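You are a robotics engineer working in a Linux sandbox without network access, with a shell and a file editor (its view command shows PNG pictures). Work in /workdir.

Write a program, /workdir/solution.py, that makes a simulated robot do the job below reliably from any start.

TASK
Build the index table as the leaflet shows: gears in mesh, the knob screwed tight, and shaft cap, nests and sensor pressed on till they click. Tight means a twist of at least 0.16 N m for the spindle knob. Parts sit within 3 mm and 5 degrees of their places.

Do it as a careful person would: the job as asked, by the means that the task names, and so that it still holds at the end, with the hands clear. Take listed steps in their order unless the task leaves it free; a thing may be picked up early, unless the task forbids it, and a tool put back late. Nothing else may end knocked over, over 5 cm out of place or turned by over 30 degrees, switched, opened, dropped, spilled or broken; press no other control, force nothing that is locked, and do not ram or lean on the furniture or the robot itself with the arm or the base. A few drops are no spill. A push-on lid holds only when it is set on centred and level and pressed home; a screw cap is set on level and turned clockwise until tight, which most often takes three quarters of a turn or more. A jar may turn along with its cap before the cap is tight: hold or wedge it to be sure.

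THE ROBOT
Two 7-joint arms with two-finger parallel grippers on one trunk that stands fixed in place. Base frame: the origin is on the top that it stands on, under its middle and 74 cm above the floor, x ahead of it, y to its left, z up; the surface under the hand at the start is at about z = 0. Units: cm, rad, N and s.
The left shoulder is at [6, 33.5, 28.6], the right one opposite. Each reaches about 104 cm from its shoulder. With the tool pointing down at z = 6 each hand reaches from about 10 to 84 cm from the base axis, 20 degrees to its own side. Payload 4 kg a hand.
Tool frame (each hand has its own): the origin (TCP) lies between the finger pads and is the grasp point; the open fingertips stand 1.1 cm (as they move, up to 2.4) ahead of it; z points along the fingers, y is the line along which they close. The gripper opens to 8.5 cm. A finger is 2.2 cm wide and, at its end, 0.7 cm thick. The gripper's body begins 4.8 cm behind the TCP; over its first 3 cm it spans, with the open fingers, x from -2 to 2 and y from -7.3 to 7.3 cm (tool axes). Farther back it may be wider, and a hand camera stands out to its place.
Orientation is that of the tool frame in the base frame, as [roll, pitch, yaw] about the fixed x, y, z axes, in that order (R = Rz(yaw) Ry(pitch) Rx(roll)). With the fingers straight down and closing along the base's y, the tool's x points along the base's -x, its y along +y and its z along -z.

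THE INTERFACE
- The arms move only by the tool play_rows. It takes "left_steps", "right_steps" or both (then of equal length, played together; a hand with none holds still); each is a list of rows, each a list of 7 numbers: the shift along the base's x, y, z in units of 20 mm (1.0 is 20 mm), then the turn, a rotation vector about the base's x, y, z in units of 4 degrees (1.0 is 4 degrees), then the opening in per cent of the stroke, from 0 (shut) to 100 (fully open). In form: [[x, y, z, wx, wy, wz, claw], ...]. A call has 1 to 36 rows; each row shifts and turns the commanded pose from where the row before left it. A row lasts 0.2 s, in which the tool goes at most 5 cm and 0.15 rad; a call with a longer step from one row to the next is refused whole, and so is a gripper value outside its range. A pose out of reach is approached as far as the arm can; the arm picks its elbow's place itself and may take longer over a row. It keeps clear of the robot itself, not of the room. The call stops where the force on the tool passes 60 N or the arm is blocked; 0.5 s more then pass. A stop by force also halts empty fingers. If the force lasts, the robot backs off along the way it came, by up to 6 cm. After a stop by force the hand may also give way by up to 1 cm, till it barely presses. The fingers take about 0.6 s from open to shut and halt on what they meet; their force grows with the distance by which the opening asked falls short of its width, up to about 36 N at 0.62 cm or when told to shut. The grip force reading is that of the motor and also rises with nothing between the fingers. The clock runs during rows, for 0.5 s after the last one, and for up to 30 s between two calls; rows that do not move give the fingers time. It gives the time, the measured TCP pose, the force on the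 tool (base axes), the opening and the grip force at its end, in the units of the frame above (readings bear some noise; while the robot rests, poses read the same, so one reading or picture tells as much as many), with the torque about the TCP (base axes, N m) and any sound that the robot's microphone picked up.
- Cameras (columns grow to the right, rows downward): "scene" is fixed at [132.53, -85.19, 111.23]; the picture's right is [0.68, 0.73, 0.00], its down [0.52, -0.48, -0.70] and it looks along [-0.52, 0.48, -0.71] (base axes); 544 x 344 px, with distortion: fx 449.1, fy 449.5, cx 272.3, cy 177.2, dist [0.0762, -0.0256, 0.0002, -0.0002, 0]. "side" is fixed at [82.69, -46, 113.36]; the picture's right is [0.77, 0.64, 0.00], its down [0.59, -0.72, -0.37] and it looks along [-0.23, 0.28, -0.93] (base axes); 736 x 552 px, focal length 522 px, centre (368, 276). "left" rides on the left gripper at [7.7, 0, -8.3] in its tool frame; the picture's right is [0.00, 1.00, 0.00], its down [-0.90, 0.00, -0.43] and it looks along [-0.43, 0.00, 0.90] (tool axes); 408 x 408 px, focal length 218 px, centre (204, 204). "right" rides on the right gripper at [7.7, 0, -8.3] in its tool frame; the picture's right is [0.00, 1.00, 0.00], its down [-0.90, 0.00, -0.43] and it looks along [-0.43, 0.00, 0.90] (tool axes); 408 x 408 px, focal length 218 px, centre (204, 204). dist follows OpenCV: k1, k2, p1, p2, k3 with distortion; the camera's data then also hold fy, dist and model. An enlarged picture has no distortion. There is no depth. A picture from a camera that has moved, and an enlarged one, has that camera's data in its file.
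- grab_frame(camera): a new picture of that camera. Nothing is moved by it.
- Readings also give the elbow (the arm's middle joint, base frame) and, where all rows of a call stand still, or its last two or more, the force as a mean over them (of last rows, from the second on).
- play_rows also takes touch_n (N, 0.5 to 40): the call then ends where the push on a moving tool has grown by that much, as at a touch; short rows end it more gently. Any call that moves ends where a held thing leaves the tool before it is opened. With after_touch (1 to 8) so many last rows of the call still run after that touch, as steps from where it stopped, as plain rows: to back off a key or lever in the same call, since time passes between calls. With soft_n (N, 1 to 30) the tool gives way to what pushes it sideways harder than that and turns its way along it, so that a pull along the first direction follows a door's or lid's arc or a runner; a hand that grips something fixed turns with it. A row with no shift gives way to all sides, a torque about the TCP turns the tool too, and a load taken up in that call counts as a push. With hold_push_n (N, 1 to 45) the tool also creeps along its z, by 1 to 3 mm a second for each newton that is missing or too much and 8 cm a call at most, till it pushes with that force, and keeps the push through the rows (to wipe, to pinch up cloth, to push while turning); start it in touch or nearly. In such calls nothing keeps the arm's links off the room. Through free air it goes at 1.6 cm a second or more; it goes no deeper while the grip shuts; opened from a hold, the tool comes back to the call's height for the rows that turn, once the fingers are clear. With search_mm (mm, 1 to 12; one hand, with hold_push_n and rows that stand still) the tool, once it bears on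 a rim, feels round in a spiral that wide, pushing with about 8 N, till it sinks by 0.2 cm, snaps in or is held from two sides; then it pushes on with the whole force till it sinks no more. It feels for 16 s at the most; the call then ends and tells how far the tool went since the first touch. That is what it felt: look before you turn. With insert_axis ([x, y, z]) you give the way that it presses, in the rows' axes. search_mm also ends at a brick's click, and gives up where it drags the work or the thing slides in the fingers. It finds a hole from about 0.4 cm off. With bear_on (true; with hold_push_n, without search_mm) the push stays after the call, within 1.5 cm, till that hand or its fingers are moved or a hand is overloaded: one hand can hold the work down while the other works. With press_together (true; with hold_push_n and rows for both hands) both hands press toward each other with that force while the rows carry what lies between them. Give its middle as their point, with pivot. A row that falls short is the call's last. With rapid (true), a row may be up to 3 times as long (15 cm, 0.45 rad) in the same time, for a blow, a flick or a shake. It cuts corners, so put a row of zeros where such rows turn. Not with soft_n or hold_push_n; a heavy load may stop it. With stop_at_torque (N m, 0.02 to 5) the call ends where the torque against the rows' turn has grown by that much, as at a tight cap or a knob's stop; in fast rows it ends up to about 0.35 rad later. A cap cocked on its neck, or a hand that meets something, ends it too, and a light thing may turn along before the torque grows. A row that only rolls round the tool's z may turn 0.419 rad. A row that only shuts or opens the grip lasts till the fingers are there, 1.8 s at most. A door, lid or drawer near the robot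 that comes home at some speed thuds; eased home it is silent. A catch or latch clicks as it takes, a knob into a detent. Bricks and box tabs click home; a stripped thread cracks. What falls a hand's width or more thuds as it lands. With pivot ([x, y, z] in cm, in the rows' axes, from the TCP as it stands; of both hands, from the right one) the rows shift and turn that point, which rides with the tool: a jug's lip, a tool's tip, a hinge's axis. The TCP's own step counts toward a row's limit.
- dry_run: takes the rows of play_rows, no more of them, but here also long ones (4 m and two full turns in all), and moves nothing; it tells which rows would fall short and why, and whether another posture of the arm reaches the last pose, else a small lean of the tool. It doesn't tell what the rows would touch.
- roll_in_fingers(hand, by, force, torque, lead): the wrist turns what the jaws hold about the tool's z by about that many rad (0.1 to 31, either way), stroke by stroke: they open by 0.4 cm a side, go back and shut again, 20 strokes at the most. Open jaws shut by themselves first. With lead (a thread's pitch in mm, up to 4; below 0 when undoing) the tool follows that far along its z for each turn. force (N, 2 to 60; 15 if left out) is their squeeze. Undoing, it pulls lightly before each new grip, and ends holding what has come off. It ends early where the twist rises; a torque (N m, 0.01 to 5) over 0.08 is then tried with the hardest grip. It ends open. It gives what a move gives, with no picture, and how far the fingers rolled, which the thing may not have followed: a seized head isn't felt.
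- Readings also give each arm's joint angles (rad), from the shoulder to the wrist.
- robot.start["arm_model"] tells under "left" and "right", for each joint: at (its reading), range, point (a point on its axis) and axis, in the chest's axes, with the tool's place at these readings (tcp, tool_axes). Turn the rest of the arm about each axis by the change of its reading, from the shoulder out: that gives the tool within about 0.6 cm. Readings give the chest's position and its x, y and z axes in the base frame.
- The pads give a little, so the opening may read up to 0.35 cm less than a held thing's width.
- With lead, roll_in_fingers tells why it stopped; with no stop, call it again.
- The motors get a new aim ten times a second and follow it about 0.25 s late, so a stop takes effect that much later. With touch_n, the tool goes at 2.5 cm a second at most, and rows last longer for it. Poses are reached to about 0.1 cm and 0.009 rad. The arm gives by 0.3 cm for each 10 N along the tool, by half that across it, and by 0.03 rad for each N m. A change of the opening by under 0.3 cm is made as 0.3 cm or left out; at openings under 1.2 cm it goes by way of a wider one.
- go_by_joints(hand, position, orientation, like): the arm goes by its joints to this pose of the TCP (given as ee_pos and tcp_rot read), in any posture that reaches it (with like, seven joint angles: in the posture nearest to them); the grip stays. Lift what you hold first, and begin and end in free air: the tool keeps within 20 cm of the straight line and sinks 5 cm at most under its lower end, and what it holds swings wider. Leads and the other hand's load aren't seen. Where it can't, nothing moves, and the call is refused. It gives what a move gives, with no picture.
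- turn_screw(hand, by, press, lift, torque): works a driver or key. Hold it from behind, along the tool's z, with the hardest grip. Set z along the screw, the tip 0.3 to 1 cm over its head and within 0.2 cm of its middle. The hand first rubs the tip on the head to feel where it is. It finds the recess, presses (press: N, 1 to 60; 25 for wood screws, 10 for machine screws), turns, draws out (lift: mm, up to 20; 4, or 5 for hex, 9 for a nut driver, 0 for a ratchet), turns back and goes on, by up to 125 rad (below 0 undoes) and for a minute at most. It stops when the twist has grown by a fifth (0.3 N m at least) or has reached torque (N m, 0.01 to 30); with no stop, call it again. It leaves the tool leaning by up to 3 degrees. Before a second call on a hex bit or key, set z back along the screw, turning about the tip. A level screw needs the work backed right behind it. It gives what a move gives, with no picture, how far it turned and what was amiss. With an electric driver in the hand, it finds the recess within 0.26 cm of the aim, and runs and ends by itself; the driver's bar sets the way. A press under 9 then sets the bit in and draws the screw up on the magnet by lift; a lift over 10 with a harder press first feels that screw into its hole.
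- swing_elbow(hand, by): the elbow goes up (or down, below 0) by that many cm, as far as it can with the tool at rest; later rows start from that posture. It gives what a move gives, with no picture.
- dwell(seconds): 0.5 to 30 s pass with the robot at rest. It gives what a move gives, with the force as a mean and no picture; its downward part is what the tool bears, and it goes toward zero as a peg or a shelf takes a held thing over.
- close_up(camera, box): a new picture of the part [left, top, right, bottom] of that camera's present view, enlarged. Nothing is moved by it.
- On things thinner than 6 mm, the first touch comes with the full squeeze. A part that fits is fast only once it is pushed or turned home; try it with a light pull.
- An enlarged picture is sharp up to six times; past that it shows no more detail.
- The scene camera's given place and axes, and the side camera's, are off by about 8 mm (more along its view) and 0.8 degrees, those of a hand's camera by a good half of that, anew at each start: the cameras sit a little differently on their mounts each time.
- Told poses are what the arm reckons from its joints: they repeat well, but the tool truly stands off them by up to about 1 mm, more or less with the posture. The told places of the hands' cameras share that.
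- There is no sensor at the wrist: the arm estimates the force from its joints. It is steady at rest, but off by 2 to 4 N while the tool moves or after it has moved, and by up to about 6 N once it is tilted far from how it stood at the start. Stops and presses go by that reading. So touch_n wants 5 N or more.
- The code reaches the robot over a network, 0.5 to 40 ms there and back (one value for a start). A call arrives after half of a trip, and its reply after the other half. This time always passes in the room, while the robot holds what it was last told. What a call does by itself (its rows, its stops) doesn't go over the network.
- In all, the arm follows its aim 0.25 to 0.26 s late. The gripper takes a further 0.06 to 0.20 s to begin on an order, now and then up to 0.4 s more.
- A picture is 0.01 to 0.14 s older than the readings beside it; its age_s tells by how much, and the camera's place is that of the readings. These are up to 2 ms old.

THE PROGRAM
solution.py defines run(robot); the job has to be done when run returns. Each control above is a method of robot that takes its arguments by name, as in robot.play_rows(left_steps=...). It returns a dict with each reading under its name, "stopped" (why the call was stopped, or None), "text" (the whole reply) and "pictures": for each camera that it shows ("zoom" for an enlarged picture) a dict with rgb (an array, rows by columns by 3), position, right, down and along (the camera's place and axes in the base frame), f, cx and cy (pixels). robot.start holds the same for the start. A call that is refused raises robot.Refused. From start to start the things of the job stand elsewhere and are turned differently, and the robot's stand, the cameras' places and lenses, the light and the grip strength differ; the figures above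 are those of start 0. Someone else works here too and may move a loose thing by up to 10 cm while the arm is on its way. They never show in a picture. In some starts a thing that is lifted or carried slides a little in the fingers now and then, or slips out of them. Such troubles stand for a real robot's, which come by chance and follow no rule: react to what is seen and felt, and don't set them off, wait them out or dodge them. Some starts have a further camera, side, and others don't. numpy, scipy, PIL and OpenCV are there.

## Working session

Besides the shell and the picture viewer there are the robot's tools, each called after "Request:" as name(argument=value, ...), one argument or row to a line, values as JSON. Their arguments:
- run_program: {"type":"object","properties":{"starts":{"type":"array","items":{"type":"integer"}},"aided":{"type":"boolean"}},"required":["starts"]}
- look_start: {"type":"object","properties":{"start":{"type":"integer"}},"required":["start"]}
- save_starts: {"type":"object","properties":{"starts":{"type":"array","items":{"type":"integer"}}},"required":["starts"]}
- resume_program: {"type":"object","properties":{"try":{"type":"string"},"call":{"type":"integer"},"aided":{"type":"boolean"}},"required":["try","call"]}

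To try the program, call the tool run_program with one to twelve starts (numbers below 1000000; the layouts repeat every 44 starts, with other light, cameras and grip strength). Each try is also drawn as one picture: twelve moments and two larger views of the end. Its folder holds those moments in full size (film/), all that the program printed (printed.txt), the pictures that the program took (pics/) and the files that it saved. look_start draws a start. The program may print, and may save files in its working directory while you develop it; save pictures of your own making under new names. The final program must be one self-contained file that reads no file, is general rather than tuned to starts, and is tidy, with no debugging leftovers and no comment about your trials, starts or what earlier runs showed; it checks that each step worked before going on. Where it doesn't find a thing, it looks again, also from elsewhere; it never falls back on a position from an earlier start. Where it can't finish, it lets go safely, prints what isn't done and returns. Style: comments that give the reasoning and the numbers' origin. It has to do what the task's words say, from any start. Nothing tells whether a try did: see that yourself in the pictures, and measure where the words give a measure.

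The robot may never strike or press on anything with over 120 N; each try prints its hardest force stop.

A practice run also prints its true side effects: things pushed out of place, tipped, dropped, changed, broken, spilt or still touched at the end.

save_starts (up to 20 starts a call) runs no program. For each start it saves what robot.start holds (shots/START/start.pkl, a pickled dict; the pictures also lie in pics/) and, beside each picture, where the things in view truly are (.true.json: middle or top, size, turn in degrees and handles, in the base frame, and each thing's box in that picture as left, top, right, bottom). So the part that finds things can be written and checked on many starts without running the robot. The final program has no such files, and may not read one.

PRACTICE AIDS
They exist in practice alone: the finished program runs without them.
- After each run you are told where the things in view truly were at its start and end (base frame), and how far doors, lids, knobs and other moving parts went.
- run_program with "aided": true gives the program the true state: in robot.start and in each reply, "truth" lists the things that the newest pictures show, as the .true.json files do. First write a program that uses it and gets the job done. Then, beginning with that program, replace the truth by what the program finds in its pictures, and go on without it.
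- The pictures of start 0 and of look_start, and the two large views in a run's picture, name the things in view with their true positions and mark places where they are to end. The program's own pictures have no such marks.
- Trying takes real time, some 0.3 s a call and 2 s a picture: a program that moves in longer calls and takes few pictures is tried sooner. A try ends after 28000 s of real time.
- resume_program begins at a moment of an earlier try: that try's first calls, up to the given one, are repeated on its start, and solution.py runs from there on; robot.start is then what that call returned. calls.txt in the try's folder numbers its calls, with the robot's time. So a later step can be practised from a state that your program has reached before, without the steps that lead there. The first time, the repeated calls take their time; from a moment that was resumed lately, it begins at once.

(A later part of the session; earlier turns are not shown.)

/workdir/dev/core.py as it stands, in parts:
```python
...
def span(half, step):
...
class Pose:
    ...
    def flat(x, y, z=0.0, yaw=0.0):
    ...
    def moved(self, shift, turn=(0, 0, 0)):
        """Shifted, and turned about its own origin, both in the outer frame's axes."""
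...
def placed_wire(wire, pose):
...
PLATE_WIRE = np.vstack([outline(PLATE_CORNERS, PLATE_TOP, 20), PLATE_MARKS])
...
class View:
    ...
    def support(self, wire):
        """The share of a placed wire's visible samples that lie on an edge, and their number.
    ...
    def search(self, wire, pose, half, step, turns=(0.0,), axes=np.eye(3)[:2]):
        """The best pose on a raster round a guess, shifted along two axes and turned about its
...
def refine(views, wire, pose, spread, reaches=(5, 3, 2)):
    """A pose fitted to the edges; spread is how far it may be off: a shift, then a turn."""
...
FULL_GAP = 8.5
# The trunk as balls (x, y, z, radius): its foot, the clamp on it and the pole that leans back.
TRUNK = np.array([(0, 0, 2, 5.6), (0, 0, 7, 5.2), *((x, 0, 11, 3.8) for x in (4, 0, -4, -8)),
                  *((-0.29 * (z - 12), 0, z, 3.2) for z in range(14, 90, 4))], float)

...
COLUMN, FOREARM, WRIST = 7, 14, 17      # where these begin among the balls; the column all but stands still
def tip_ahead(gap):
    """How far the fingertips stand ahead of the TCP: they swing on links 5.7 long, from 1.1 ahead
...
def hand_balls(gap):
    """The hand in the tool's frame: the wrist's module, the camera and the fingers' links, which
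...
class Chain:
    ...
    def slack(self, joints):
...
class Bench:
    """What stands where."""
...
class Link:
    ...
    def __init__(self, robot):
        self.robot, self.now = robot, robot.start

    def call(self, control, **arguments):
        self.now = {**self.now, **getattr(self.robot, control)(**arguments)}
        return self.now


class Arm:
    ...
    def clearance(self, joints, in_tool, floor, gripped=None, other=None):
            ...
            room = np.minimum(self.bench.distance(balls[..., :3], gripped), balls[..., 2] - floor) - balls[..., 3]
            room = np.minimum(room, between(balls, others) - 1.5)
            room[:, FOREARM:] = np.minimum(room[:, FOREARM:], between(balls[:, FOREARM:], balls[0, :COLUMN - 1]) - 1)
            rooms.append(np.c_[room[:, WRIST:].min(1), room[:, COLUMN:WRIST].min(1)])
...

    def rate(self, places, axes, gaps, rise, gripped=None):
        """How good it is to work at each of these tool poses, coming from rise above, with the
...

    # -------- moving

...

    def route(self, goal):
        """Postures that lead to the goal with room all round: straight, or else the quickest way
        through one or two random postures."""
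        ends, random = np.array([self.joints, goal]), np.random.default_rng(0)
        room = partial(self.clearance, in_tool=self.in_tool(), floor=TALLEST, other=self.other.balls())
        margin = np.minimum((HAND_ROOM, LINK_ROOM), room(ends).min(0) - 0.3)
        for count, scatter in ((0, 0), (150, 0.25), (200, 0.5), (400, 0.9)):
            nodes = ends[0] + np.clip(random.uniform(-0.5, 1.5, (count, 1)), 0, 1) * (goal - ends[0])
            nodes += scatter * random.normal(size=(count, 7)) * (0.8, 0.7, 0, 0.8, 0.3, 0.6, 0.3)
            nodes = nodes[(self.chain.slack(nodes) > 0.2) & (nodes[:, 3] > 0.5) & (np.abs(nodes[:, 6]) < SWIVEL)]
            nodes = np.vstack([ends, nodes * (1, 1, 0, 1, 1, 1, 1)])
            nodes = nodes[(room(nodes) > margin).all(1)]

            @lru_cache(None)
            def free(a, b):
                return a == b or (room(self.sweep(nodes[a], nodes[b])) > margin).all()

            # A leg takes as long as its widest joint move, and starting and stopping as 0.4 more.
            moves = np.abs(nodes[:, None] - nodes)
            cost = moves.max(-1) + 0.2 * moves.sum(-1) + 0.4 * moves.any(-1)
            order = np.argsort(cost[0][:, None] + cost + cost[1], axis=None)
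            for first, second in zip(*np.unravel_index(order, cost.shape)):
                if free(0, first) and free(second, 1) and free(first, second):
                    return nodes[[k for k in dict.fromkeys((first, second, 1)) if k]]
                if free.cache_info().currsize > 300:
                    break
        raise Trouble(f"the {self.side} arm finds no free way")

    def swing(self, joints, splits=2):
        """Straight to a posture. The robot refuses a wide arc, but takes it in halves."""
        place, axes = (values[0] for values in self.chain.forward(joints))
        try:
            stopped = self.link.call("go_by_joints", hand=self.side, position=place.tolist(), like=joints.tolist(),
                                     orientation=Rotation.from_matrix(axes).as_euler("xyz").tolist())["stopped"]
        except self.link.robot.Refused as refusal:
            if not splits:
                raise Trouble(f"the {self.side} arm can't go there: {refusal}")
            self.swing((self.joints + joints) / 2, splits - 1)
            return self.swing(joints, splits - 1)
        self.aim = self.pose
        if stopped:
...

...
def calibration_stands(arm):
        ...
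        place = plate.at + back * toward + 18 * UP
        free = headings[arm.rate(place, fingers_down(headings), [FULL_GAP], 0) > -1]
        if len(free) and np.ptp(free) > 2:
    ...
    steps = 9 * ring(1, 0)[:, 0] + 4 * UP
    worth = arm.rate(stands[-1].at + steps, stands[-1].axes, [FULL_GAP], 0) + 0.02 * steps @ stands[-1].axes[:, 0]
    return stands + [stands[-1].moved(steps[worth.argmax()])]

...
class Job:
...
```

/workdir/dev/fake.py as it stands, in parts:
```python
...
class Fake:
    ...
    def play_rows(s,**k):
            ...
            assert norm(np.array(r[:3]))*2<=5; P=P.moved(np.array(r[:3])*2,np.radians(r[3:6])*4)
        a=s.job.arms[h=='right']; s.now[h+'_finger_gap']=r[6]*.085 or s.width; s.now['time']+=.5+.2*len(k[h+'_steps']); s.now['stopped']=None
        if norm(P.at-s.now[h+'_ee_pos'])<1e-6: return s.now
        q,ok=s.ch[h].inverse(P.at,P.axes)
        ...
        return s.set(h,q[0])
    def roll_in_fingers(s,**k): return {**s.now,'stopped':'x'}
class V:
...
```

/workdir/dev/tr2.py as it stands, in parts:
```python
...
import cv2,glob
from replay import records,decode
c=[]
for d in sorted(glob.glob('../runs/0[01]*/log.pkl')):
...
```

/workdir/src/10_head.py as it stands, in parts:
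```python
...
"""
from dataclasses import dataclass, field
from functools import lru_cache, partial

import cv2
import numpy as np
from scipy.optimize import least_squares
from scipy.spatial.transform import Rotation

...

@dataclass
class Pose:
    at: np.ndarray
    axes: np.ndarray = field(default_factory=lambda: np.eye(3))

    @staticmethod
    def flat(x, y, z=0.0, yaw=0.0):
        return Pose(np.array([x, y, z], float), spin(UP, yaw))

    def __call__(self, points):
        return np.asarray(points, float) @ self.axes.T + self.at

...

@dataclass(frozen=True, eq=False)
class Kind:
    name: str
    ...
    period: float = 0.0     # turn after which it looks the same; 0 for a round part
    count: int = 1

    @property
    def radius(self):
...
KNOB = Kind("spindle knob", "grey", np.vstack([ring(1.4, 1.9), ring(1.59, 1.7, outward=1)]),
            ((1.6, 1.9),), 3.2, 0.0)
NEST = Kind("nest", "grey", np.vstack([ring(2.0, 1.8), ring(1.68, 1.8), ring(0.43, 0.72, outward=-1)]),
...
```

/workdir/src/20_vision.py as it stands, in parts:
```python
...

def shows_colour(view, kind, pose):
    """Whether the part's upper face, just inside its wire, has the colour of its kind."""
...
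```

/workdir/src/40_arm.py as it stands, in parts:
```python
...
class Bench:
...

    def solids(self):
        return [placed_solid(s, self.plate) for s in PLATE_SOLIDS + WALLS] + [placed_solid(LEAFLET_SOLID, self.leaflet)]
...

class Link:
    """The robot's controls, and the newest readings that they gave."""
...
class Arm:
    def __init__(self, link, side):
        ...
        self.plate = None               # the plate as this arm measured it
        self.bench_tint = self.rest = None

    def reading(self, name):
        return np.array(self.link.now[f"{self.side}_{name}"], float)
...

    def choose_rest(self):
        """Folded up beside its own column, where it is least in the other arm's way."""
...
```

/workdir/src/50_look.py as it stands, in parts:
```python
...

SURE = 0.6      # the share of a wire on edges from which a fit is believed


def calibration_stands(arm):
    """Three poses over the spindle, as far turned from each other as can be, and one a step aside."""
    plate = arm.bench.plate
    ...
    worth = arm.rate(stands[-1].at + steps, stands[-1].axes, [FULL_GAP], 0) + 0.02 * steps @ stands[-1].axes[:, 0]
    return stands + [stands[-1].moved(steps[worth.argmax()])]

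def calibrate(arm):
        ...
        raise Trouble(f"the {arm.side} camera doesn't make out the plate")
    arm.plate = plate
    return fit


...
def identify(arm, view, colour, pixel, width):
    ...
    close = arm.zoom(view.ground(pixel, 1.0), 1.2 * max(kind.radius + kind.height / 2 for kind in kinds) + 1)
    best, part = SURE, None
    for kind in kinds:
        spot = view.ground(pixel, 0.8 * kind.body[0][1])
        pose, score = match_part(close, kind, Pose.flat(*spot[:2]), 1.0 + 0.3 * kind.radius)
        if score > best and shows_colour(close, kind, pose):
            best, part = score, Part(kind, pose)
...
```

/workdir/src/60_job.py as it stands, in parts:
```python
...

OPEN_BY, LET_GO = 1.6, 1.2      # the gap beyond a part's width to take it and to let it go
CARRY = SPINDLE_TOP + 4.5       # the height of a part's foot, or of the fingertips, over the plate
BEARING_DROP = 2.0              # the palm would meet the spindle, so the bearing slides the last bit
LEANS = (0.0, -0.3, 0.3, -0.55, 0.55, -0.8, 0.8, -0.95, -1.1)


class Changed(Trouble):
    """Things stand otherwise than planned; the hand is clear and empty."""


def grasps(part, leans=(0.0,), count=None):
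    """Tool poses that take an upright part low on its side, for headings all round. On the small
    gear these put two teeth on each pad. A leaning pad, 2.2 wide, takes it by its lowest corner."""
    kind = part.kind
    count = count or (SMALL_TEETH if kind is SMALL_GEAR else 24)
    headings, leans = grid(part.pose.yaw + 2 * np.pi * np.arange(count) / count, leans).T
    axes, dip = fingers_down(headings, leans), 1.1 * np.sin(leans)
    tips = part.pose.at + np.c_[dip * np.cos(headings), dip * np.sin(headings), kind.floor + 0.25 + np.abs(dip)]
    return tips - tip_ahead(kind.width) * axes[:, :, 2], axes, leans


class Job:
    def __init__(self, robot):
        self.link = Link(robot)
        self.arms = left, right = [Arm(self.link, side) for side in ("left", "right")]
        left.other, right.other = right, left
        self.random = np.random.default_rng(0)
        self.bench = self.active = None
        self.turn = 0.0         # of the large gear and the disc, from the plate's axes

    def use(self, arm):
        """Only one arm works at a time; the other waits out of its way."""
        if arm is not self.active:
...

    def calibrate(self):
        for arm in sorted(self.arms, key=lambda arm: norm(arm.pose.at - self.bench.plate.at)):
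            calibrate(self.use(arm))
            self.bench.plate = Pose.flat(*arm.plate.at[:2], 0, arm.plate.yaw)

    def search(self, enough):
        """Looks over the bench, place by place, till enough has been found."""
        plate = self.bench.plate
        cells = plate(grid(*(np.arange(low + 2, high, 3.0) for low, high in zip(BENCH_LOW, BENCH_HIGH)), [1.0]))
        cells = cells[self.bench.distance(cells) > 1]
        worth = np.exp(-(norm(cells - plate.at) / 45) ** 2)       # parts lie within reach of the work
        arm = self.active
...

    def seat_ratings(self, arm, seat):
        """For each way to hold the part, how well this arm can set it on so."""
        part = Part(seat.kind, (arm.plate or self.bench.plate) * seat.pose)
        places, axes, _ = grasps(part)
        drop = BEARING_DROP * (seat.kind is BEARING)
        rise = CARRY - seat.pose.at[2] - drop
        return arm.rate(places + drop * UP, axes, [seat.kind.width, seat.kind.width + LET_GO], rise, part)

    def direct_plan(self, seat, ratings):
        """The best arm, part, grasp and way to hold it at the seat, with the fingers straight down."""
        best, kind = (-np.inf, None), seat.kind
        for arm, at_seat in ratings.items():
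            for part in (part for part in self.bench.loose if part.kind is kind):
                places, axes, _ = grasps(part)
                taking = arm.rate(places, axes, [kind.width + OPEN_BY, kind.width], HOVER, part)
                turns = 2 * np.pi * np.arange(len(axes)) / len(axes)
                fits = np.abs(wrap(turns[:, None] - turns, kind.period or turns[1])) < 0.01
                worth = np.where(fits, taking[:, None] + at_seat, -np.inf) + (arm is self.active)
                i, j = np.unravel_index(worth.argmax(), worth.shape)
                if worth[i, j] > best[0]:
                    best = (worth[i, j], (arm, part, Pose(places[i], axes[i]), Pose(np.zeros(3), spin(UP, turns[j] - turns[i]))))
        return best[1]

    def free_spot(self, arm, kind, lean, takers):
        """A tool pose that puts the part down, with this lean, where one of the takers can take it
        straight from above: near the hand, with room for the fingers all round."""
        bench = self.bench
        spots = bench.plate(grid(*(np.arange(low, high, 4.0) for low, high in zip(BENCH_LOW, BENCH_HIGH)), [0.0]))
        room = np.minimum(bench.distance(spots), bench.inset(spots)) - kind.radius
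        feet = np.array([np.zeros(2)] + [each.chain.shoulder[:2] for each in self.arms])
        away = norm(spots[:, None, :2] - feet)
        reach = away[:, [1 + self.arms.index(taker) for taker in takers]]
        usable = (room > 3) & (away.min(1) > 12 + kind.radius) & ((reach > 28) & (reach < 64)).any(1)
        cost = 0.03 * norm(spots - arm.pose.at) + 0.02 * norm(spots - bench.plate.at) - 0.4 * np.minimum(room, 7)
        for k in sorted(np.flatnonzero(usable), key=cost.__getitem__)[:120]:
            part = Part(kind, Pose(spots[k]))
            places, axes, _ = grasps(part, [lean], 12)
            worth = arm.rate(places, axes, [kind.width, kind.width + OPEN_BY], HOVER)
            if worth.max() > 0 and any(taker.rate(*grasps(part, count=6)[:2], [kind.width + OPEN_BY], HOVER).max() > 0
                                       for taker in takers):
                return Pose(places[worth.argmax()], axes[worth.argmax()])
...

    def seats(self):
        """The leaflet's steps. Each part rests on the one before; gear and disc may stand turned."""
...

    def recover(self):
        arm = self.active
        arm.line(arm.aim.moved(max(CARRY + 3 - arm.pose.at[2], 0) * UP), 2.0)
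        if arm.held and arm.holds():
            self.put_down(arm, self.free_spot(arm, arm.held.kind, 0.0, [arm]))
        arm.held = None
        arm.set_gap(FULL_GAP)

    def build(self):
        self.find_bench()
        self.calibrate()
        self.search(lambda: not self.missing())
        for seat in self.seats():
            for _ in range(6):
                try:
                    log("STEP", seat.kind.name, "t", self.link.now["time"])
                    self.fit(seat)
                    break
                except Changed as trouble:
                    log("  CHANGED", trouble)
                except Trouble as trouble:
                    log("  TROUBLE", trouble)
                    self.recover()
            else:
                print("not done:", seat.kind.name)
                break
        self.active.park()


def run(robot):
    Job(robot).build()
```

View /workdir/dev/a.png

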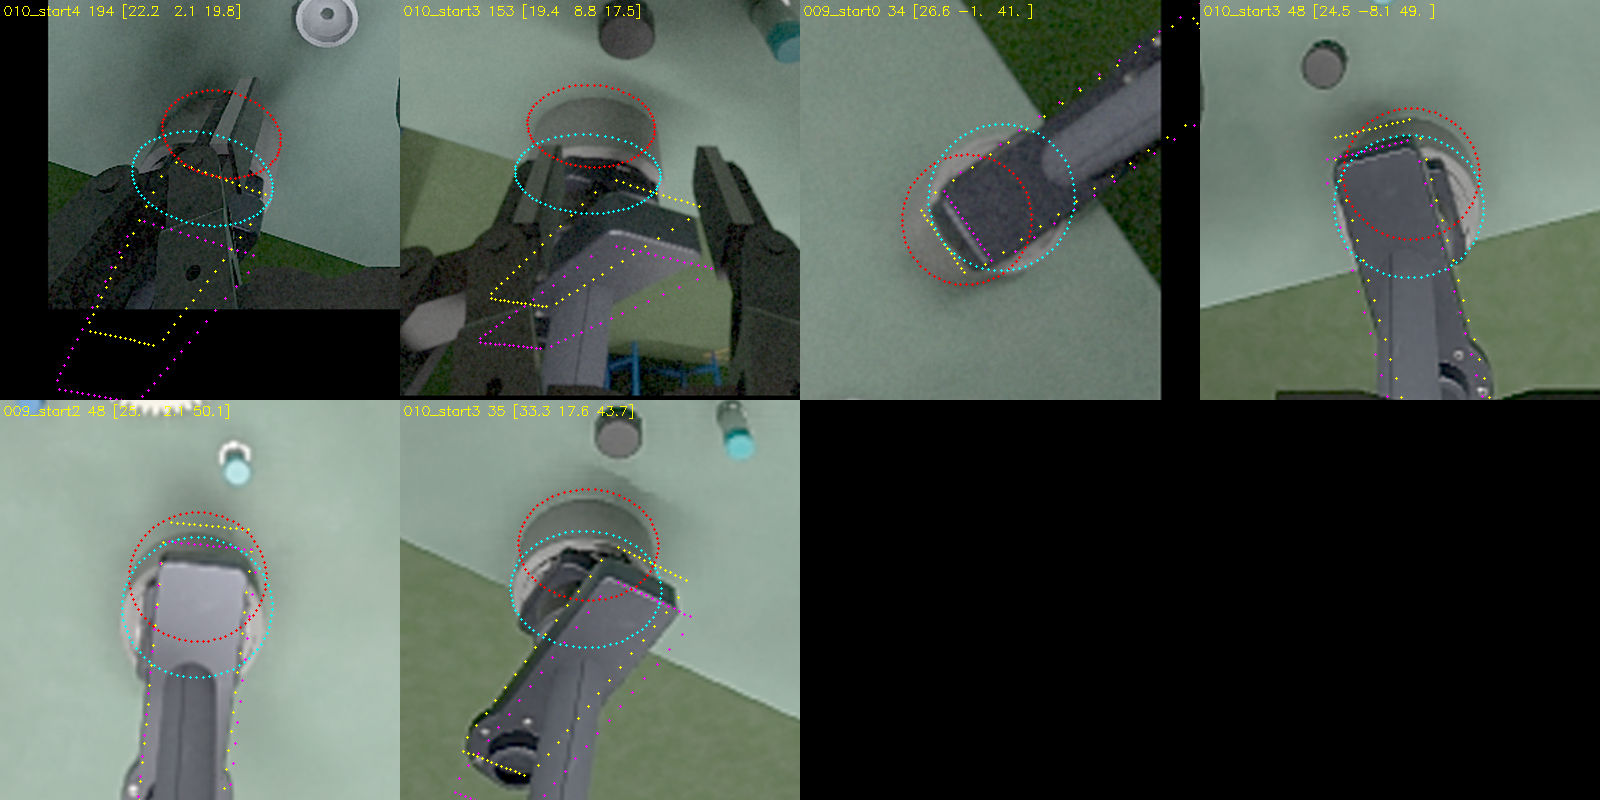

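```bash
cd /workdir; cp -r src /tmp/src_v1; python - <<'EOF'
import re
def sub(path, old, new, count=1):
    s=open(path).read(); assert old in s, (path, old); open(path,'w').write(s.replace(old,new,count))

sub('src/30_body.py','''TRUNK = np.array([(0, 0, 2, 5.6), (0, 0, 7, 5.2), *((x, 0, 11, 3.8) for x in (4, 0, -4, -8)),
''','''TRUNK = np.array([(0, 0, 2.2, 5.5), (0, 0, 6, 5.0), *((x, 0, 11, 3.8) for x in (0, -4, -8)),
                  *((x, y, 10.8, 2.0) for x in (3.7, 6.2) for y in (-1.3, 1.3)),
''')
sub('src/40_arm.py','''between(balls, others) - 1.5)''','''between(balls, others) - 0.5)''')
sub('src/40_arm.py','''between(balls[:, FOREARM:], balls[0, :COLUMN - 1]) - 1)''','''between(balls[:, FOREARM:], balls[0, :COLUMN - 1]) - 0.5)''')
s=open('src/40_arm.py').read()
a=s.index('    def rate('); b=s.index('    # -------- moving')
s=s[:a]+'''    def rate(self, places, axes, rises, gaps, gripped=None):
        """How good it is to work at each of these tool poses, coming straight from its rise, with
        the fingers at any of the gaps: the room, less a cost for strained joints; -inf if it can't."""
        places, axes, rises = np.broadcast_arrays(*(np.reshape(each, (-1, 3, width))
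                                                    for each, width in ((places, 1), (axes, 3), (rises, 1))))
        worth, live = np.full(len(places), -np.inf), np.arange(len(places))
        hand = np.vstack([hand_balls(gap) for gap in gaps])
        room, strain = np.full(len(places), 2.5), np.zeros(len(places))
        for share in (0, 1, 0.15, 0.4, 0.7) if rises.any() else (0,):
            joints, fine = self.chain.inverse((places + share * rises)[live, :, 0], axes[live])
            fine &= np.abs(joints[:, 6]) < SWIVEL
            live, joints = live[fine], joints[fine]
            if len(live):
                # The fingertips may go down to the bench; all else keeps off it.
                free = self.clearance(joints, hand, -2.0, gripped)
                low = (self.chain.balls(joints, hand_balls(gaps[-1])[:12]) @ (0, 0, 1, -1))[:, COLUMN:].min(1)
                room[live] = np.minimum(room[live], free.min(1))
                tight = np.maximum(0.7 - joints[:, 3], 0) + np.maximum(0.4 - self.chain.slack(joints), 0)
                strain[live] = np.maximum(strain[live], 3 * tight + 0.1 * joints[:, 6] ** 2)
                live = live[(free > (0.1, LINK_ROOM)).all(1) & (low > 0.3)]
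            if not len(live):
                return worth
        worth[live] = (room - strain)[live]
        return worth

'''+s[b:]
a=s.index('    def route('); b=s.index('    def swing(')
s=s[:a]+'''    def route(self, goal):
        """Postures that lead to the goal with room all round: straight, or else through a web of
        random postures whose legs are tested only when the shortest way wants them."""
        ends, random = np.array([self.joints, goal]), np.random.default_rng(0)
        room = partial(self.clearance, in_tool=self.in_tool(), floor=TALLEST, other=self.other.balls())
        at_ends = room(ends) - 0.3

        def clear(joints):
            """An end may be cramped; the room asked for grows with the way from it."""
            away = np.abs(joints[:, None] - ends)[..., :6].max(-1, keepdims=True)
            return (room(joints) > np.minimum((at_ends + growth * away).min(1), (HAND_ROOM, LINK_ROOM))).all(1)

        for count, growth in ((0, 6), (150, 6), (400, 3), (900, 0)):
            nodes = np.vstack([ends, self.waypoints(ends, count, random)])
            nodes = nodes[clear(nodes)]
            free = lru_cache(None)(lambda a, b: clear(self.sweep(nodes[a], nodes[b])).all())
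            if free(0, 1):
                return [goal]
            # Long legs cost extra, as they are seldom free; starting and stopping costs as much as 0.3 rad.
            moves = np.abs(nodes[:, None] - nodes)[..., :6].max(-1)
            cost = 0.3 + moves + 0.5 * moves ** 2
            for _ in range(count):
                before, way = dijkstra(cost, indices=1, return_predecessors=True)[1], [0]
                while before[way[-1]] >= 0:
                    way.append(before[way[-1]])
                if way[-1] != 1:
                    break
                blocked = next((leg for leg in zip(way, way[1:]) if not free(*leg)), None)
                if not blocked:
                    short = [0]
                    while short[-1] != 1:
                        short.append(next(k for k in way[::-1] if free(short[-1], k)))
                    return nodes[short[1:]]
                cost[blocked] = cost[blocked[::-1]] = np.inf
        raise Trouble(f"the {self.side} arm finds no free way")

    def waypoints(self, ends, count, random):
        """Random postures near or between the ends, and folded ones with the fingers down, which
        pass over the leaflet and stay off the walls."""
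        nodes = ends[0] + np.clip(random.uniform(-0.5, 1.5, (count, 1)), 0, 1) * (ends[1] - ends[0])
        nodes += random.uniform(0.1, 0.7, (count, 1)) * random.normal(size=(count, 7)) * (0.8, 0.7, 0, 0.8, 0.3, 0.6, 0.3)
        folded = nodes[::2]
        folded[:, 1], folded[:, 3] = random.uniform((-0.6, 0.8), (0.6, 2.3), (len(folded), 2)).T
        folded[:, 4], folded[:, 5] = 0.3 * folded[:, 4], np.pi - folded[:, 1] - folded[:, 3]
        usable = (self.chain.slack(nodes) > 0.15) & (nodes[:, 3] > 0.5) & (np.abs(nodes[:, 6]) < SWIVEL)
        return nodes[usable] * (1, 1, 0, 1, 1, 1, 1)

'''+s[b:]
s=s.replace('''        self.robot, self.now = robot, robot.start

    def call(self, control, **arguments):
        self.now = {**self.now, **getattr(self.robot, control)(**arguments)}
        return self.now
''','''        self.robot, self.now, self.snaps = robot, robot.start, 0

    def call(self, control, **arguments):
        self.now = {**self.now, **getattr(self.robot, control)(**arguments)}
        self.snaps += bool(re.search("heard:.*(snap|click)", self.now["text"]))
        return self.now
''')
open('src/40_arm.py','w').write(s)
sub('src/10_head.py','from dataclasses','import re\nfrom dataclasses')
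sub('src/10_head.py','from scipy.spatial','from scipy.sparse.csgraph import dijkstra\nfrom scipy.spatial')
sub('src/50_look.py','fingers_down(headings), [FULL_GAP], 0)','fingers_down(headings), 0 * UP, [FULL_GAP])')
sub('src/50_look.py','stands[-1].axes, [FULL_GAP], 0)','stands[-1].axes, 0 * UP, [FULL_GAP])')
EOF
cd dev; cat > cal.py <<'EOF'
"""Collects the calibration's plate views from all recorded runs, with the rough plate that each run had."""
import glob,pickle,sys
from core import *
from replay import records,decode
out=[]
for d in sorted(glob.glob('../runs/0[01]*/log.pkl')):
    if d<'../runs/008': continue
    L=records(d[:-8])
    class R: start=decode(L[0][2])
    job=Job(R); job.find_bench(); V=[]
    for i,(n,k,r) in enumerate(L):
        if n=='grab_frame': break
        if n=='close_up': V.append((k['camera'],k['box'],{a:b for a,b in r.items() if a!='text'}))
    out.append((d[8:-8],L[0][2],(job.bench.plate.at,job.bench.plate.yaw),V)); print(d,len(V),flush=True)
pickle.dump(out,open('cal.pkl','wb'))
EOF
cd ..; dev/build.sh dev/wrap.py; cd dev; OMP_NUM_THREADS=1 python cal.py; python - <<'EOF'
from replay import records
for i,(n,k,r) in enumerate(records('../runs/010_start4')):
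    if n=='roll_in_fingers':
        s=k['hand']; print(i,r['stopped'],r[s+'_ee_pos'],r[s+'_ft_torque'],r[s+'_wrist_force'],[a for a in r if not a.startswith(('left','right'))]); print([l for l in r['text'].split('\n') if not l.startswith(('left','right','chest'))])
EOF
```

```text
../runs/008_start0/log.pkl 16
../runs/008_start1/log.pkl 14
../runs/008_start2/log.pkl 8
../runs/008_start3/log.pkl 16
../runs/008_start5/log.pkl 15
../runs/008_start6/log.pkl 16
../runs/008_start7/log.pkl 8
../runs/008_start8/log.pkl 16
../runs/009_start0/log.pkl 16
../runs/009_start2/log.pkl 16
../runs/009_start33/log.pkl 14
../runs/009_start40/log.pkl 14
../runs/010_start26/log.pkl 13
../runs/010_start3/log.pkl 16
../runs/010_start4/log.pkl 16
186 None [52.93, -6.0, 13.62] [-0.31, 0.06, -0.06] [-0.3, 1.8, 0.0] ['stopped', 'text', 'time', 'chest position', 'chest axes', 'fingers rolled', 'strokes', 'pictures']
['time: 353.0', 'fingers rolled: 15.882', 'strokes: 6']
187 None [52.98, -6.02, 13.41] [-0.37, -0.13, -0.03] [-1.6, 2.1, -1.7] ['stopped', 'text', 'time', 'chest position', 'chest axes', 'fingers rolled', 'strokes', 'pictures']
['time: 413.8', 'fingers rolled: 12.566', 'strokes: 5']
188 the twist at the wrist rose to the torque asked for [52.96, -6.01, 13.33] [-0.41, -0.16, 0.04] [-1.4, 2.1, -0.7] ['stopped', 'text', 'time', 'chest position', 'chest axes', 'fingers rolled', 'strokes', 'pictures']
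['time: 469.1', 'fingers rolled: 8.762', 'strokes: 5', 'stopped: the twist at the wrist rose to the torque asked for']
```

```bash
cd /workdir/dev; cat > cal2.py <<'EOF'
import pickle,sys,time,core
from core import *
from replay import decode
np.set_printoptions(precision=2,suppress=True,linewidth=200)
D=pickle.load(open('cal.pkl','rb'))
def old(view,plate):
    pose = view.search(PLATE_WIRE, plate, 3.0, 0.25, span(0.08, 0.01))
    return refine([view], PLATE_WIRE, pose, (0.5, 0.5, 0.5, 0.02, 0.02, 0.03), (8, 5, 3, 2))
def new(view,plate):
    rough = view.search(PLATE_WIRE, plate, 3.5, 0.35, span(0.09, 0.015))
    fits=[]
    for nearer in span(1.0,0.5):
        pose = view.search(PLATE_WIRE, rough.moved(nearer*view.pose.axes[:,2]), 0.8, 0.1, span(0.03, 0.006))
        fits.append(refine([view], PLATE_WIRE, pose, (0.5, 0.5, 0.5, 0.02, 0.02, 0.03), (5, 3, 2)))
    return max(fits,key=lambda p:view.support(placed_wire(PLATE_WIRE,p))[0])
for name,start,(at,yaw),V in D[int(sys.argv[1])::2]:
    class R: pass
    R.start=decode(start); job=Job(R); plate=Pose.flat(*at,yaw); row=[];row2=[]
    job.bench=Bench(plate,plate)
    for a in job.arms: a.bench=job.bench
    for cam,bx,r in V:
        if bx[2]-bx[0]<180: continue
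        r=decode(r); job.link.now={**job.link.now,**r}; arm=job.arms[cam=='right']; view=arm.view(r['pictures']['zoom']); view.solids=[]
        row.append(view.support(placed_wire(PLATE_WIRE,old(view,plate)))[0]); t=time.time(); p=new(view,plate); t=time.time()-t
        row2.append(view.support(placed_wire(PLATE_WIRE,p))[0])
    print(name,np.array(row),np.array(row2),'%.1f'%t,p.at-plate.at,flush=True)
EOF
export OMP_NUM_THREADS=1; python cal2.py 0 > f0.txt & python cal2.py 1 > f1.txt; wait; cat f0.txt f1.txt
```

```text
008_start0 [0.92 0.83 0.93 0.85 0.93 0.9  0.86 0.72] [0.92 0.83 0.93 0.86 0.94 0.9  0.86 0.73] 0.7 [-0.01  0.49 -0.39]
008_start2 [0.87 0.94 0.91 0.75] [0.87 0.93 0.9  0.76] 0.6 [-0.64 -0.37  0.78]
008_start5 [0.95 0.94 0.83 0.84 0.48 0.68 0.94 0.89] [0.95 0.95 0.84 0.85 0.88 0.92 0.94 0.89] 0.7 [-1.04  0.12 -1.08]
008_start7 [0.85 0.64 0.92 0.82] [0.85 0.92 0.92 0.82] 0.7 [-0.11 -0.69 -0.88]
009_start0 [0.93 0.93 0.84 0.74 0.92 0.83 0.88 0.79] [0.94 0.93 0.85 0.75 0.92 0.84 0.89 0.81] 0.7 [0.1  1.09 0.32]
009_start33 [0.83 0.93 0.94 0.8  0.85 0.94 0.86] [0.84 0.93 0.94 0.8  0.85 0.94 0.86] 0.7 [-0.89  0.24 -0.62]
010_start26 [0.81 0.92 0.92 0.83 0.76 0.54 0.49 0.6 ] [0.81 0.92 0.93 0.83 0.77 0.9  0.87 0.82] 0.6 [-0.07  0.62  0.91]
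010_start4 [0.9  0.85 0.92 0.92 0.85 0.9  0.93 0.95] [0.9  0.85 0.92 0.92 0.85 0.9  0.94 0.95] 0.7 [0.24 0.01 0.32]
008_start1 [0.81 0.95 0.71 0.46 0.85 0.93 0.94 0.86] [0.93 0.95 0.83 0.75 0.85 0.93 0.94 0.87] 0.7 [ 0.85 -0.23 -0.33]
008_start3 [0.93 0.92 0.84 0.74 0.84 0.68 0.91 0.71] [0.94 0.93 0.84 0.74 0.84 0.92 0.92 0.75] 0.6 [-0.54  0.96  0.84]
008_start6 [0.92 0.85 0.93 0.88 0.84 0.9  0.92 0.8 ] [0.91 0.86 0.92 0.88 0.84 0.9  0.92 0.79] 1.3 [0.19 1.16 0.39]
008_start8 [0.91 0.93 0.83 0.75 0.84 0.93 0.93 0.81] [0.91 0.93 0.84 0.75 0.85 0.94 0.93 0.81] 0.9 [0.22 0.35 0.61]
009_start2 [0.86 0.91 0.9  0.86 0.91 0.92 0.85 0.78] [0.86 0.91 0.9  0.86 0.91 0.92 0.86 0.77] 0.6 [-0.85 -1.17  0.83]
009_start40 [0.87 0.88 0.93 0.8  0.86 0.92 0.91] [0.88 0.9  0.93 0.81 0.87 0.92 0.91] 0.6 [-0.16 -0.1   0.3 ]
010_start3 [0.82 0.59 0.92 0.63 0.83 0.92 0.93 0.82] [0.84 0.92 0.92 0.78 0.83 0.93 0.93 0.82] 0.7 [-0.05  0.87  0.03]
```

```bash
cd /workdir; python - <<'EOF'
def sub(path, old, new, count=1):
    s=open(path).read(); assert old in s, (path, old); open(path,'w').write(s.replace(old,new,count))

sub('src/10_head.py','''    count: int = 1
''','''    count: int = 1
    sure: float = SURE
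''')
sub('src/10_head.py','''@dataclass(frozen=True, eq=False)
class Kind:''','''SURE = 0.6      # the share of a wire on edges from which a fit is believed


@dataclass(frozen=True, eq=False)
class Kind:''')
sub('src/10_head.py','''((1.6, 1.9),), 3.2, 0.0)''','''((1.6, 1.9),), 3.2, 0.0, sure=0.4)      # half of its edges are black on black''')
sub('src/50_look.py','''SURE = 0.6      # the share of a wire on edges from which a fit is believed


''','')
sub('src/20_vision.py','''def shows_colour(''','''def match_plate(view, guess):
    """The plate's pose in a hand camera's picture. The camera may be 1 nearer or farther than
    told, and a wire of the wrong size catches on the chamfers, so several distances are tried."""
    rough, fits = view.search(PLATE_WIRE, guess, 3.5, 0.35, span(0.09, 0.015)), []
    for farther in span(1.0, 0.5):
        pose = view.search(PLATE_WIRE, rough.moved(farther * view.pose.axes[:, 2]), 0.8, 0.1, span(0.03, 0.006))
        fits.append(refine([view], PLATE_WIRE, pose, (0.5, 0.5, 0.5, 0.02, 0.02, 0.03)))
    return max(fits, key=lambda pose: view.support(placed_wire(PLATE_WIRE, pose))[0])


def shows_colour(''')
sub('src/50_look.py','''        pose = view.search(PLATE_WIRE, plate, 3.0, 0.25, span(0.08, 0.01))
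        pose = refine([view], PLATE_WIRE, pose, (0.5, 0.5, 0.5, 0.02, 0.02, 0.03), (8, 5, 3, 2))
''','''        pose = match_plate(view, plate)
''')
sub('src/50_look.py','''    arm.plate = plate
    return fit
''','''    arm.plate = plate
''')
sub('src/50_look.py','''    return stands + [stands[-1].moved(steps[worth.argmax()])]''','''    return stands + [stands[-1].moved(steps[worth.argmax()])] * int(worth.max() > -np.inf)''')
sub('src/50_look.py','''    best, part = SURE, None
''','''    best, part = 0.0, None
''')
sub('src/50_look.py','''if score > best and shows''','''if score > max(best, (SURE + kind.sure) / 2) and shows''')

sub('src/40_arm.py','''class Link:''','''@dataclass
class Stand:
    """A tool pose to work at, and the step from it back into free air."""
    pose: Pose
    rise: np.ndarray

    def backed(self, share=1.0):
        return self.pose.moved(share * self.rise)


class Link:''')
sub('src/40_arm.py','''        self.bench_tint = self.rest = None
''','''        self.bench_tint = self.rest = None
        self.stand = None               # where it is at work, if not in free air
''')
sub('src/40_arm.py','''    def choose_rest(''','''    def approach(self, stand):
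        self.travel(stand.backed())
        self.stand = stand

    def back_out(self):
        """Back into free air, in the line along which it came."""
        if self.stand:
            rise = self.stand.rise
            if self.line(self.aim.moved(rise * (self.stand.backed().at[2] - self.aim.at[2]) / rise[2]), 2.0):
                raise Trouble(f"the {self.side} hand was stopped on its way up")
            self.stand = None

    def choose_rest(''')

s=open('src/60_job.py').read()
a=s.index('OPEN_BY, LET_GO'); b=s.index('class Job:')
s=s[:a]+'''OPEN_BY, LET_GO = 1.6, 1.2      # the gap beyond a part's width to take it and to let it go
CARRY = SPINDLE_TOP + 4.5       # the height of a part's foot over the plate
BEARING_DROP = 2.0              # the palm would meet the spindle, so the bearing slides the last bit
SEATED = 0.3                    # a part that is caught on its post stands at least 0.7 too high
LEANS = sorted(np.arange(-7, 6) * 0.16, key=abs)


class Changed(Trouble):
    """Things stand otherwise than planned."""


def grasps(part, lean=0.0, count=None):
    """Tool poses that take an upright part low on its side, for headings all round. On the small
    gear these put two teeth on each pad. A leaning pad, 2.2 wide, takes it by its lowest corner."""
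    kind = part.kind
    count = count or (SMALL_TEETH if kind is SMALL_GEAR else 48)
    headings = part.pose.yaw + 2 * np.pi * np.arange(count) / count
    axes, dip = fingers_down(headings, lean), 1.1 * np.sin(lean)
    tips = part.pose.at + dip * np.cross(axes[:, :, 1], UP) + (kind.floor + 0.25 + abs(dip)) * UP
    return tips - tip_ahead(kind.width) * axes[:, :, 2], axes


def best_stand(arm, part, lean=0.0, slant=0.0, count=None):
    """The best of these grasps and its worth. The hand comes from above, and slant from behind."""
    places, axes = grasps(part, lean, count)
    rises = HOVER * UP - slant * np.cross(axes[:, :, 1], UP)
    worth = arm.rate(places, axes, rises, [part.kind.width, part.kind.width + OPEN_BY], part)
    best = worth.argmax()
    return worth[best], Stand(Pose(places[best], axes[best]), rises[best])


'''+s[b:]
a=s.index('    def calibrate(self)'); b=s.index('    def search(')
s=s[:a]+'''    def calibrate(self):
        """An arm that fails in this can still fetch parts for the other."""
        for arm in 2 * sorted(self.arms, key=lambda arm: norm(arm.pose.at - self.bench.plate.at)):
            try:
                if not arm.plate:
                    calibrate(self.use(arm))
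                    self.bench.plate = Pose.flat(*arm.plate.at[:2], 0, arm.plate.yaw)
            except Trouble as trouble:
                print(f"{trouble}.")

'''+s[b:]
a=s.index('    def seat_ratings(')
s=s[:a]+'''    def seat_ratings(self, arm, seat):
        """For each way to hold the part, how well this arm can set it on so."""
        part = Part(seat.kind, arm.plate * seat.pose)
        places, axes = grasps(part)
        drop = BEARING_DROP * (seat.kind is BEARING)
        rise = (CARRY - seat.pose.at[2] - drop) * UP
        return arm.rate(places + drop * UP, axes, rise, [seat.kind.width, seat.kind.width + LET_GO], part)

    def direct_plan(self, kind, ratings):
        """The best arm, part, grasp and turn of the part at its seat, with the fingers straight down."""
        best = (-np.inf, None)
        for (arm, at_seat), part in product(ratings.items(), self.bench.loose_of(kind)):
            places, axes = grasps(part)
            taking = arm.rate(places, axes, HOVER * UP, [kind.width, kind.width + OPEN_BY], part)
            turns = 2 * np.pi * np.arange(len(axes)) / len(axes)
            fits = np.abs(wrap(turns[:, None] - turns, kind.period or turns[1])) < 0.01
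            worth = np.where(fits, taking[:, None] + at_seat, -np.inf) + (arm is self.active)
            i, j = np.unravel_index(worth.argmax(), worth.shape)
            if worth[i, j] > best[0]:
                best = (worth[i, j], (arm, part, Stand(Pose(places[i], axes[i]), HOVER * UP), turns[j] - turns[i]))
        return best[1]

    def free_spot(self, arm, kind, lean, takers):
        """A stand that puts the part down, with this lean, where one of the takers can take it
        straight from above: near the hand, with room for the fingers all round."""
        bench = self.bench
        spots = bench.plate(grid(*(np.arange(low, high, 4.0) for low, high in zip(BENCH_LOW, BENCH_HIGH)), [0.0]))
        room = np.minimum(bench.distance(spots), bench.inset(spots)) - kind.radius
        feet = np.array([np.zeros(2)] + [each.chain.shoulder[:2] for each in self.arms])
        away = norm(spots[:, None, :2] - feet)
        reach = away[:, [1 + self.arms.index(taker) for taker in takers]]
        usable = (room > 3) & (away.min(1) > 12 + kind.radius) & ((reach > 28) & (reach < 64)).any(1)
        cost = 0.03 * norm(spots - arm.pose.at) + 0.02 * norm(spots - bench.plate.at) - 0.4 * np.minimum(room, 7)
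        for k in sorted(np.flatnonzero(usable), key=cost.__getitem__)[:120]:
            part = Part(kind, Pose(spots[k]))
            worth, stand = best_stand(arm, part, lean, count=12)
            if worth > 0 and any(best_stand(taker, part, count=6)[0] > 0 for taker in takers):
                return stand
        return None

    def moving_plan(self, kind, takers):
        """An arm, part, grasp and free spot that bring a part of this kind within the takers' reach,
        or else within the easy reach of the arm itself. Coming at a slant gets under the trunk's clamp."""
        options = []
        for slant, lean, arm, part in product((0, 7, -7), LEANS, self.arms, self.bench.loose_of(kind)):
            worth, grasp = best_stand(arm, part, lean, slant, 36)
            spot = self.free_spot(arm, kind, lean, takers) if worth > 1.5 else None
            if spot:
                return arm, part, grasp, spot
            if worth > -np.inf:
                options.append((worth - 0.7 * abs(lean), arm, part, grasp, lean))
        options.sort(key=lambda option: -option[0])
        for own, (_, arm, part, grasp, lean) in product((False, True), options[:5]):
            spot = self.free_spot(arm, kind, lean, [arm] if own else takers)
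            if spot:
                return arm, part, grasp, spot
        raise Trouble(f"no arm can take the {kind.name}")

    # -------- handling

    def take(self, arm, part, grasp):
        """Looks at the part once more from above it, since it may have been moved, and picks it up."""
        kind, held = part.kind, grasp.pose.inverse() * part.pose
        self.use(arm).set_gap(kind.width + OPEN_BY)
        arm.approach(grasp)
        take_stock(arm)
        view = arm.zoom(part.middle, kind.radius + kind.height / 2 + 1)
        pose, score = match_part(view, kind, part.pose, 0.8)
        if score < kind.sure or not shows_colour(view, kind, pose) or part not in self.bench.loose:
            self.bench.forget(part)
            take_stock(arm)
            raise Changed(f"the {kind.name} isn't where it was")
        turned = wrap(pose.yaw - part.pose.yaw, kind.period) if kind.period else 0.0
        part.pose = Pose.flat(*pose.at[:2], 0, part.pose.yaw + turned)
        grasp.pose = part.pose * held.inverse()
        if abs(turned) > 0.1 or arm.rate(grasp.pose.at, grasp.pose.axes, grasp.rise, [arm.opening], part)[0] == -np.inf:
            raise Changed(f"the {kind.name} has to be taken another way")
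        self.bench.forget(part)
        if arm.line(grasp.backed((kind.height + 1) / HOVER)) or arm.line(grasp.pose, 0.5, touch_n=10):
            raise Trouble(f"the fingers met something at the {kind.name}")
        arm.set_gap(0)
        arm.held = Part(kind, arm.pose.inverse() * part.pose)
        arm.held.pose.at[1] = 0         # the fingers centre it
        if not arm.holds():
            raise Trouble(f"the fingers didn't get the {kind.name}")
        arm.back_out()

    def let_go(self, arm):
        kind, arm.held = arm.held.kind, None
        arm.set_gap(kind.width + LET_GO)
        arm.back_out()

    def put_down(self, arm, spot):
        arm.approach(spot)
        if not arm.line(spot.backed(0.25), 2.0):
            arm.line(spot.backed(-0.03), 0.3, touch_n=6)
        if not arm.holds():
            raise Trouble(f"the {arm.held.kind.name} slipped out")
        pose = arm.pose * arm.held.pose
        self.bench.loose.append(Part(arm.held.kind, Pose.flat(*pose.at[:2], 0, pose.yaw)))
        self.let_go(arm)

    def check_hold(self, arm):
        """Measures how the part sits in the fingers: it may have slid or tipped on the way."""
        kind, tool, held = arm.held.kind, arm.pose, arm.held.pose
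        view = arm.zoom(tool(arm.held.middle), kind.radius + kind.height / 2 + 0.5)
        found = tool.inverse() * view.search(kind.wire, tool * held, 0.8, 0.05, axes=tool.axes.T[::2])
        spread = (0.2, 0.05, 0.1, 0.005, 0.05, 0.1 if kind.period else FIXED)
        change = fit_edges([view], lambda v, _: placed_wire(kind.wire, tool * found.moved(v[:3], v[3:])), spread)
        found = found.moved(change[:3], change[3:])
        if view.support(placed_wire(kind.wire, tool * found))[0] < kind.sure:
            raise Trouble(f"the {kind.name} sits askew in the fingers")
        arm.held.pose = found

    def inspect(self, arm, seat):
        """The part's pose on its post, in the plate's frame; None if it can't be made out."""
        kind, guess = seat.kind, arm.plate * seat.pose
        view = arm.zoom(Part(kind, guess).middle, kind.radius + kind.height / 2 + 0.7)
        turns = span(0.06, 0.01) if kind.period else (0.0,)
        pose = view.search(kind.wire, guess, 0.6, 0.05, turns, np.array([UP, 0 * UP]))
        pose = refine([view], kind.wire, pose, (0.02, 0.02, 0.3, FIXED, FIXED, 0.05 if kind.period else FIXED))
        if view.support(placed_wire(kind.wire, pose))[0] < kind.sure:
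            return None
        return arm.plate.inverse() * pose

    def press_home(self, arm):
        """Push fits take up to 24 N. Whether one has gone home is told by its click."""
        for force in (28, 36):
            if self.link.snaps:
                return True
            arm.play([arm.aim] * 8, hold_push_n=force)
        return self.link.snaps > 0

    def screw_tight(self, arm):
        """0.25 N m leaves a margin over the 0.16 asked for, as the robot only estimates the twist.
        The thread has a lead of 1.25 mm and takes six turns; a call lasts for two of them."""
        for _ in range(6):
            reply = self.link.call("roll_in_fingers", hand=arm.side, by=20, force=30, torque=0.25, lead=1.25)
            arm.aim = arm.pose
            if reply["stopped"]:
                return "torque asked for" in reply["stopped"]
        return False

    def set_on(self, arm, seat, turn):
        kind, goal = seat.kind, arm.plate * seat.pose * Pose.flat(0, 0, 0, turn)
        lowest = BEARING_DROP * (kind is BEARING)
        post = seat.post_top - seat.pose.at[2]

        def tool(height):
            return goal.moved(height * UP) * arm.held.pose.inverse()

        def height():
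            return (goal.inverse() * arm.pose * arm.held.pose).at[2]

        arm.approach(Stand(tool(0), (CARRY - seat.pose.at[2]) * UP))
        self.link.snaps = 0
        for attempt in range(3):
            if arm.line(tool(post + 1.2), 2.0):
                raise Trouble(f"the {kind.name} met something above its place")
            self.check_hold(arm)
            arm.line(tool(post + 0.5), 0.5)
            arm.line(tool(lowest or -0.3), 0.25, touch_n=7)
            log("   down %.2f" % height(), arm.reading("wrist_force"), "gap", arm.gap)
            if arm.holds() and height() > max(lowest + SEATED, 1.0 * (kind is KNOB), 0.55 * (kind in (CAP, NEST, SENSOR))):
                arm.play([arm.aim] * 3, hold_push_n=10, search_mm=3)
                log("   search %.2f" % height(), arm.reading("wrist_force"), "gap", arm.gap)
            if not arm.holds():
                raise Trouble(f"the {kind.name} slipped out")
            if kind in (CAP, NEST, SENSOR):
                home = self.press_home(arm)
            elif kind is KNOB:
                home = self.screw_tight(arm)
            else:
                home = height() < lowest + SEATED
            log("   home", home, "%.2f" % height(), arm.reading("wrist_force"), "gap", arm.gap)
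            if home:
                break
        else:
            raise Trouble(f"the {kind.name} doesn't go home")
        self.bench.built.append(Part(kind, self.bench.plate * seat.pose))
        self.let_go(arm)
        pose = self.inspect(arm, seat)
        log("   inspect", pose and (pose.at - seat.pose.at, np.degrees(pose.yaw).round(1)))
        if pose and kind in (LARGE_GEAR, DISC):
            self.turn = pose.yaw

    def fit(self, seat):
        kind = seat.kind
        if not self.bench.loose_of(kind) and not self.search(lambda: self.bench.loose_of(kind)):
            raise Trouble(f"the {kind.name} can't be found")
        ratings = {arm: self.seat_ratings(arm, seat) for arm in self.arms if arm.plate}
        ratings = {arm: worth for arm, worth in ratings.items() if worth.max() > -np.inf}
        if not ratings:
            raise Trouble(f"no arm reaches the place of the {kind.name}")
        plan = self.direct_plan(kind, ratings)
        if not plan:
            arm, part, grasp, spot = self.moving_plan(kind, list(ratings))
            self.take(arm, part, grasp)
            self.put_down(arm, spot)
            raise Changed(f"the {kind.name} was brought nearer")
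        arm, part, grasp, turn = plan
        self.take(arm, part, grasp)
        self.set_on(arm, seat, turn)

'''+s[s.index('    def seats('):s.index('    def recover(')]+'''    def recover(self):
        """Backs the hand out of what it was doing, and leaves what it holds on the bench."""
        arm = self.active
        arm.play([arm.aim] * 2)         # fingers that have lost their part need time to shut
        if arm.held and not arm.holds():
            kind, arm.held = arm.held.kind, None
            arm.set_gap(kind.width + OPEN_BY)
        arm.back_out()
        if arm.held:
            self.put_down(arm, self.free_spot(arm, arm.held.kind, 0.0, [arm]))

    def build(self):
        self.find_bench()
        self.calibrate()
        self.search(lambda: not self.missing())
        for seat in self.seats():
            for _ in range(6):
                try:
                    log("STEP", seat.kind.name, "t", self.link.now["time"])
                    self.fit(seat)
                    break
                except Changed as trouble:
                    log("  CHANGED", trouble)
                    self.active.stand = None
                except Trouble as trouble:
                    log("  TROUBLE", trouble)
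                    self.recover()
            else:
                print("not done:", seat.kind.name)
                break
        self.active.park()


def run(robot):
    Job(robot).build()
'''
open('src/60_job.py','w').write(s)
sub('src/10_head.py','from functools import lru_cache, partial\n','from functools import lru_cache, partial\nfrom itertools import product\n')
sub('src/40_arm.py','''    def solids(self):''','''    def loose_of(self, kind):
        return [part for part in self.loose if part.kind is kind]

    def forget(self, part):
        self.loose = [other for other in self.loose if other is not part]

    def solids(self):''')
sub('dev/fake.py',"return {**s.now,'stopped':'x'}","return {**s.now,'stopped':'torque asked for'}")
sub('dev/fake.py',"s.now['stopped']=None\n","s.now['stopped']=None; s.now['text']='heard: snap'*('hold_push_n' in k)\n")
EOF
dev/build.sh dev/wrap.py; cd dev; export OMP_NUM_THREADS=1; time (python fake.py $(seq 0 2 43) > f0.txt 2>&1 & python fake.py $(seq 1 2 43) > f1.txt 2>&1; wait); cat f0.txt f1.txt | sort -n | cut -c1-200
```

```text
0 12 sim 402 legs 53 cpu 19 moved 3 ['  TROUBLE the right arm finds no free way']
not done: nest
not done: position sensor
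not done: position sensor
not done: position sensor
not done: small gear
1 12 sim 467 legs 60 cpu 4 moved 3 []
2 12 sim 465 legs 73 cpu 17 moved 3 []
3 12 sim 436 legs 55 cpu 4 moved 3 []
4 12 sim 365 legs 52 cpu 6 moved 2 []
5 12 sim 497 legs 70 cpu 7 moved 5 []
6 12 sim 451 legs 63 cpu 5 moved 5 []
7 12 sim 430 legs 68 cpu 13 moved 2 []
8 12 sim 388 legs 49 cpu 4 moved 2 ['line out of reach']
9 12 sim 415 legs 53 cpu 4 moved 3 []
10 12 sim 386 legs 54 cpu 5 moved 4 []
11 12 sim 410 legs 53 cpu 4 moved 4 []
12 11 sim 470 legs 60 cpu 5 moved 4 ['  TROUBLE no arm reaches the place of the position sensor', 'line out of reach']
13 11 sim 504 legs 68 cpu 12 moved 6 ['  TROUBLE no arm reaches the place of the position sensor']
14 12 sim 473 legs 64 cpu 4 moved 4 []
15 12 sim 384 legs 52 cpu 5 moved 3 []
16 12 sim 525 legs 83 cpu 32 moved 5 []
17 12 sim 422 legs 64 cpu 16 moved 2 []
18 12 sim 392 legs 57 cpu 4 moved 3 []
19 12 sim 398 legs 55 cpu 4 moved 3 []
20 12 sim 367 legs 53 cpu 10 moved 0 []
21 2 sim 139 legs 24 cpu 13 moved 0 ['  TROUBLE no arm can take the small gear']
22 12 sim 440 legs 63 cpu 5 moved 4 []
23 12 sim 418 legs 55 cpu 5 moved 3 ['line out of reach']
24 12 sim 422 legs 58 cpu 7 moved 4 []
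25 12 sim 599 legs 87 cpu 12 moved 6 []
26 12 sim 406 legs 52 cpu 5 moved 2 []
27 12 sim 395 legs 53 cpu 4 moved 3 []
28 12 sim 434 legs 69 cpu 6 moved 3 []
29 12 sim 432 legs 65 cpu 12 moved 2 []
30 12 sim 408 legs 60 cpu 4 moved 3 []
31 12 sim 435 legs 55 cpu 4 moved 3 []
32 12 sim 447 legs 58 cpu 7 moved 3 []
33 12 sim 562 legs 90 cpu 8 moved 8 []
34 12 sim 506 legs 67 cpu 5 moved 5 []
35 12 sim 378 legs 47 cpu 4 moved 1 ['line out of reach']
36 12 sim 417 legs 57 cpu 5 moved 3 []
37 12 sim 448 legs 69 cpu 15 moved 4 []
38 12 sim 555 legs 82 cpu 9 moved 8 []
39 11 sim 522 legs 74 cpu 8 moved 7 ['  TROUBLE no arm reaches the place of the position sensor']
40 10 sim 448 legs 75 cpu 11 moved 6 ['  TROUBLE no arm can take the nest']
41 12 sim 406 legs 57 cpu 4 moved 3 []
42 12 sim 403 legs 61 cpu 11 moved 1 []
43 12 sim 356 legs 49 cpu 6 moved 1 []
real	3m10.243s
user	5m59.495s
sys	0m1.365s
```

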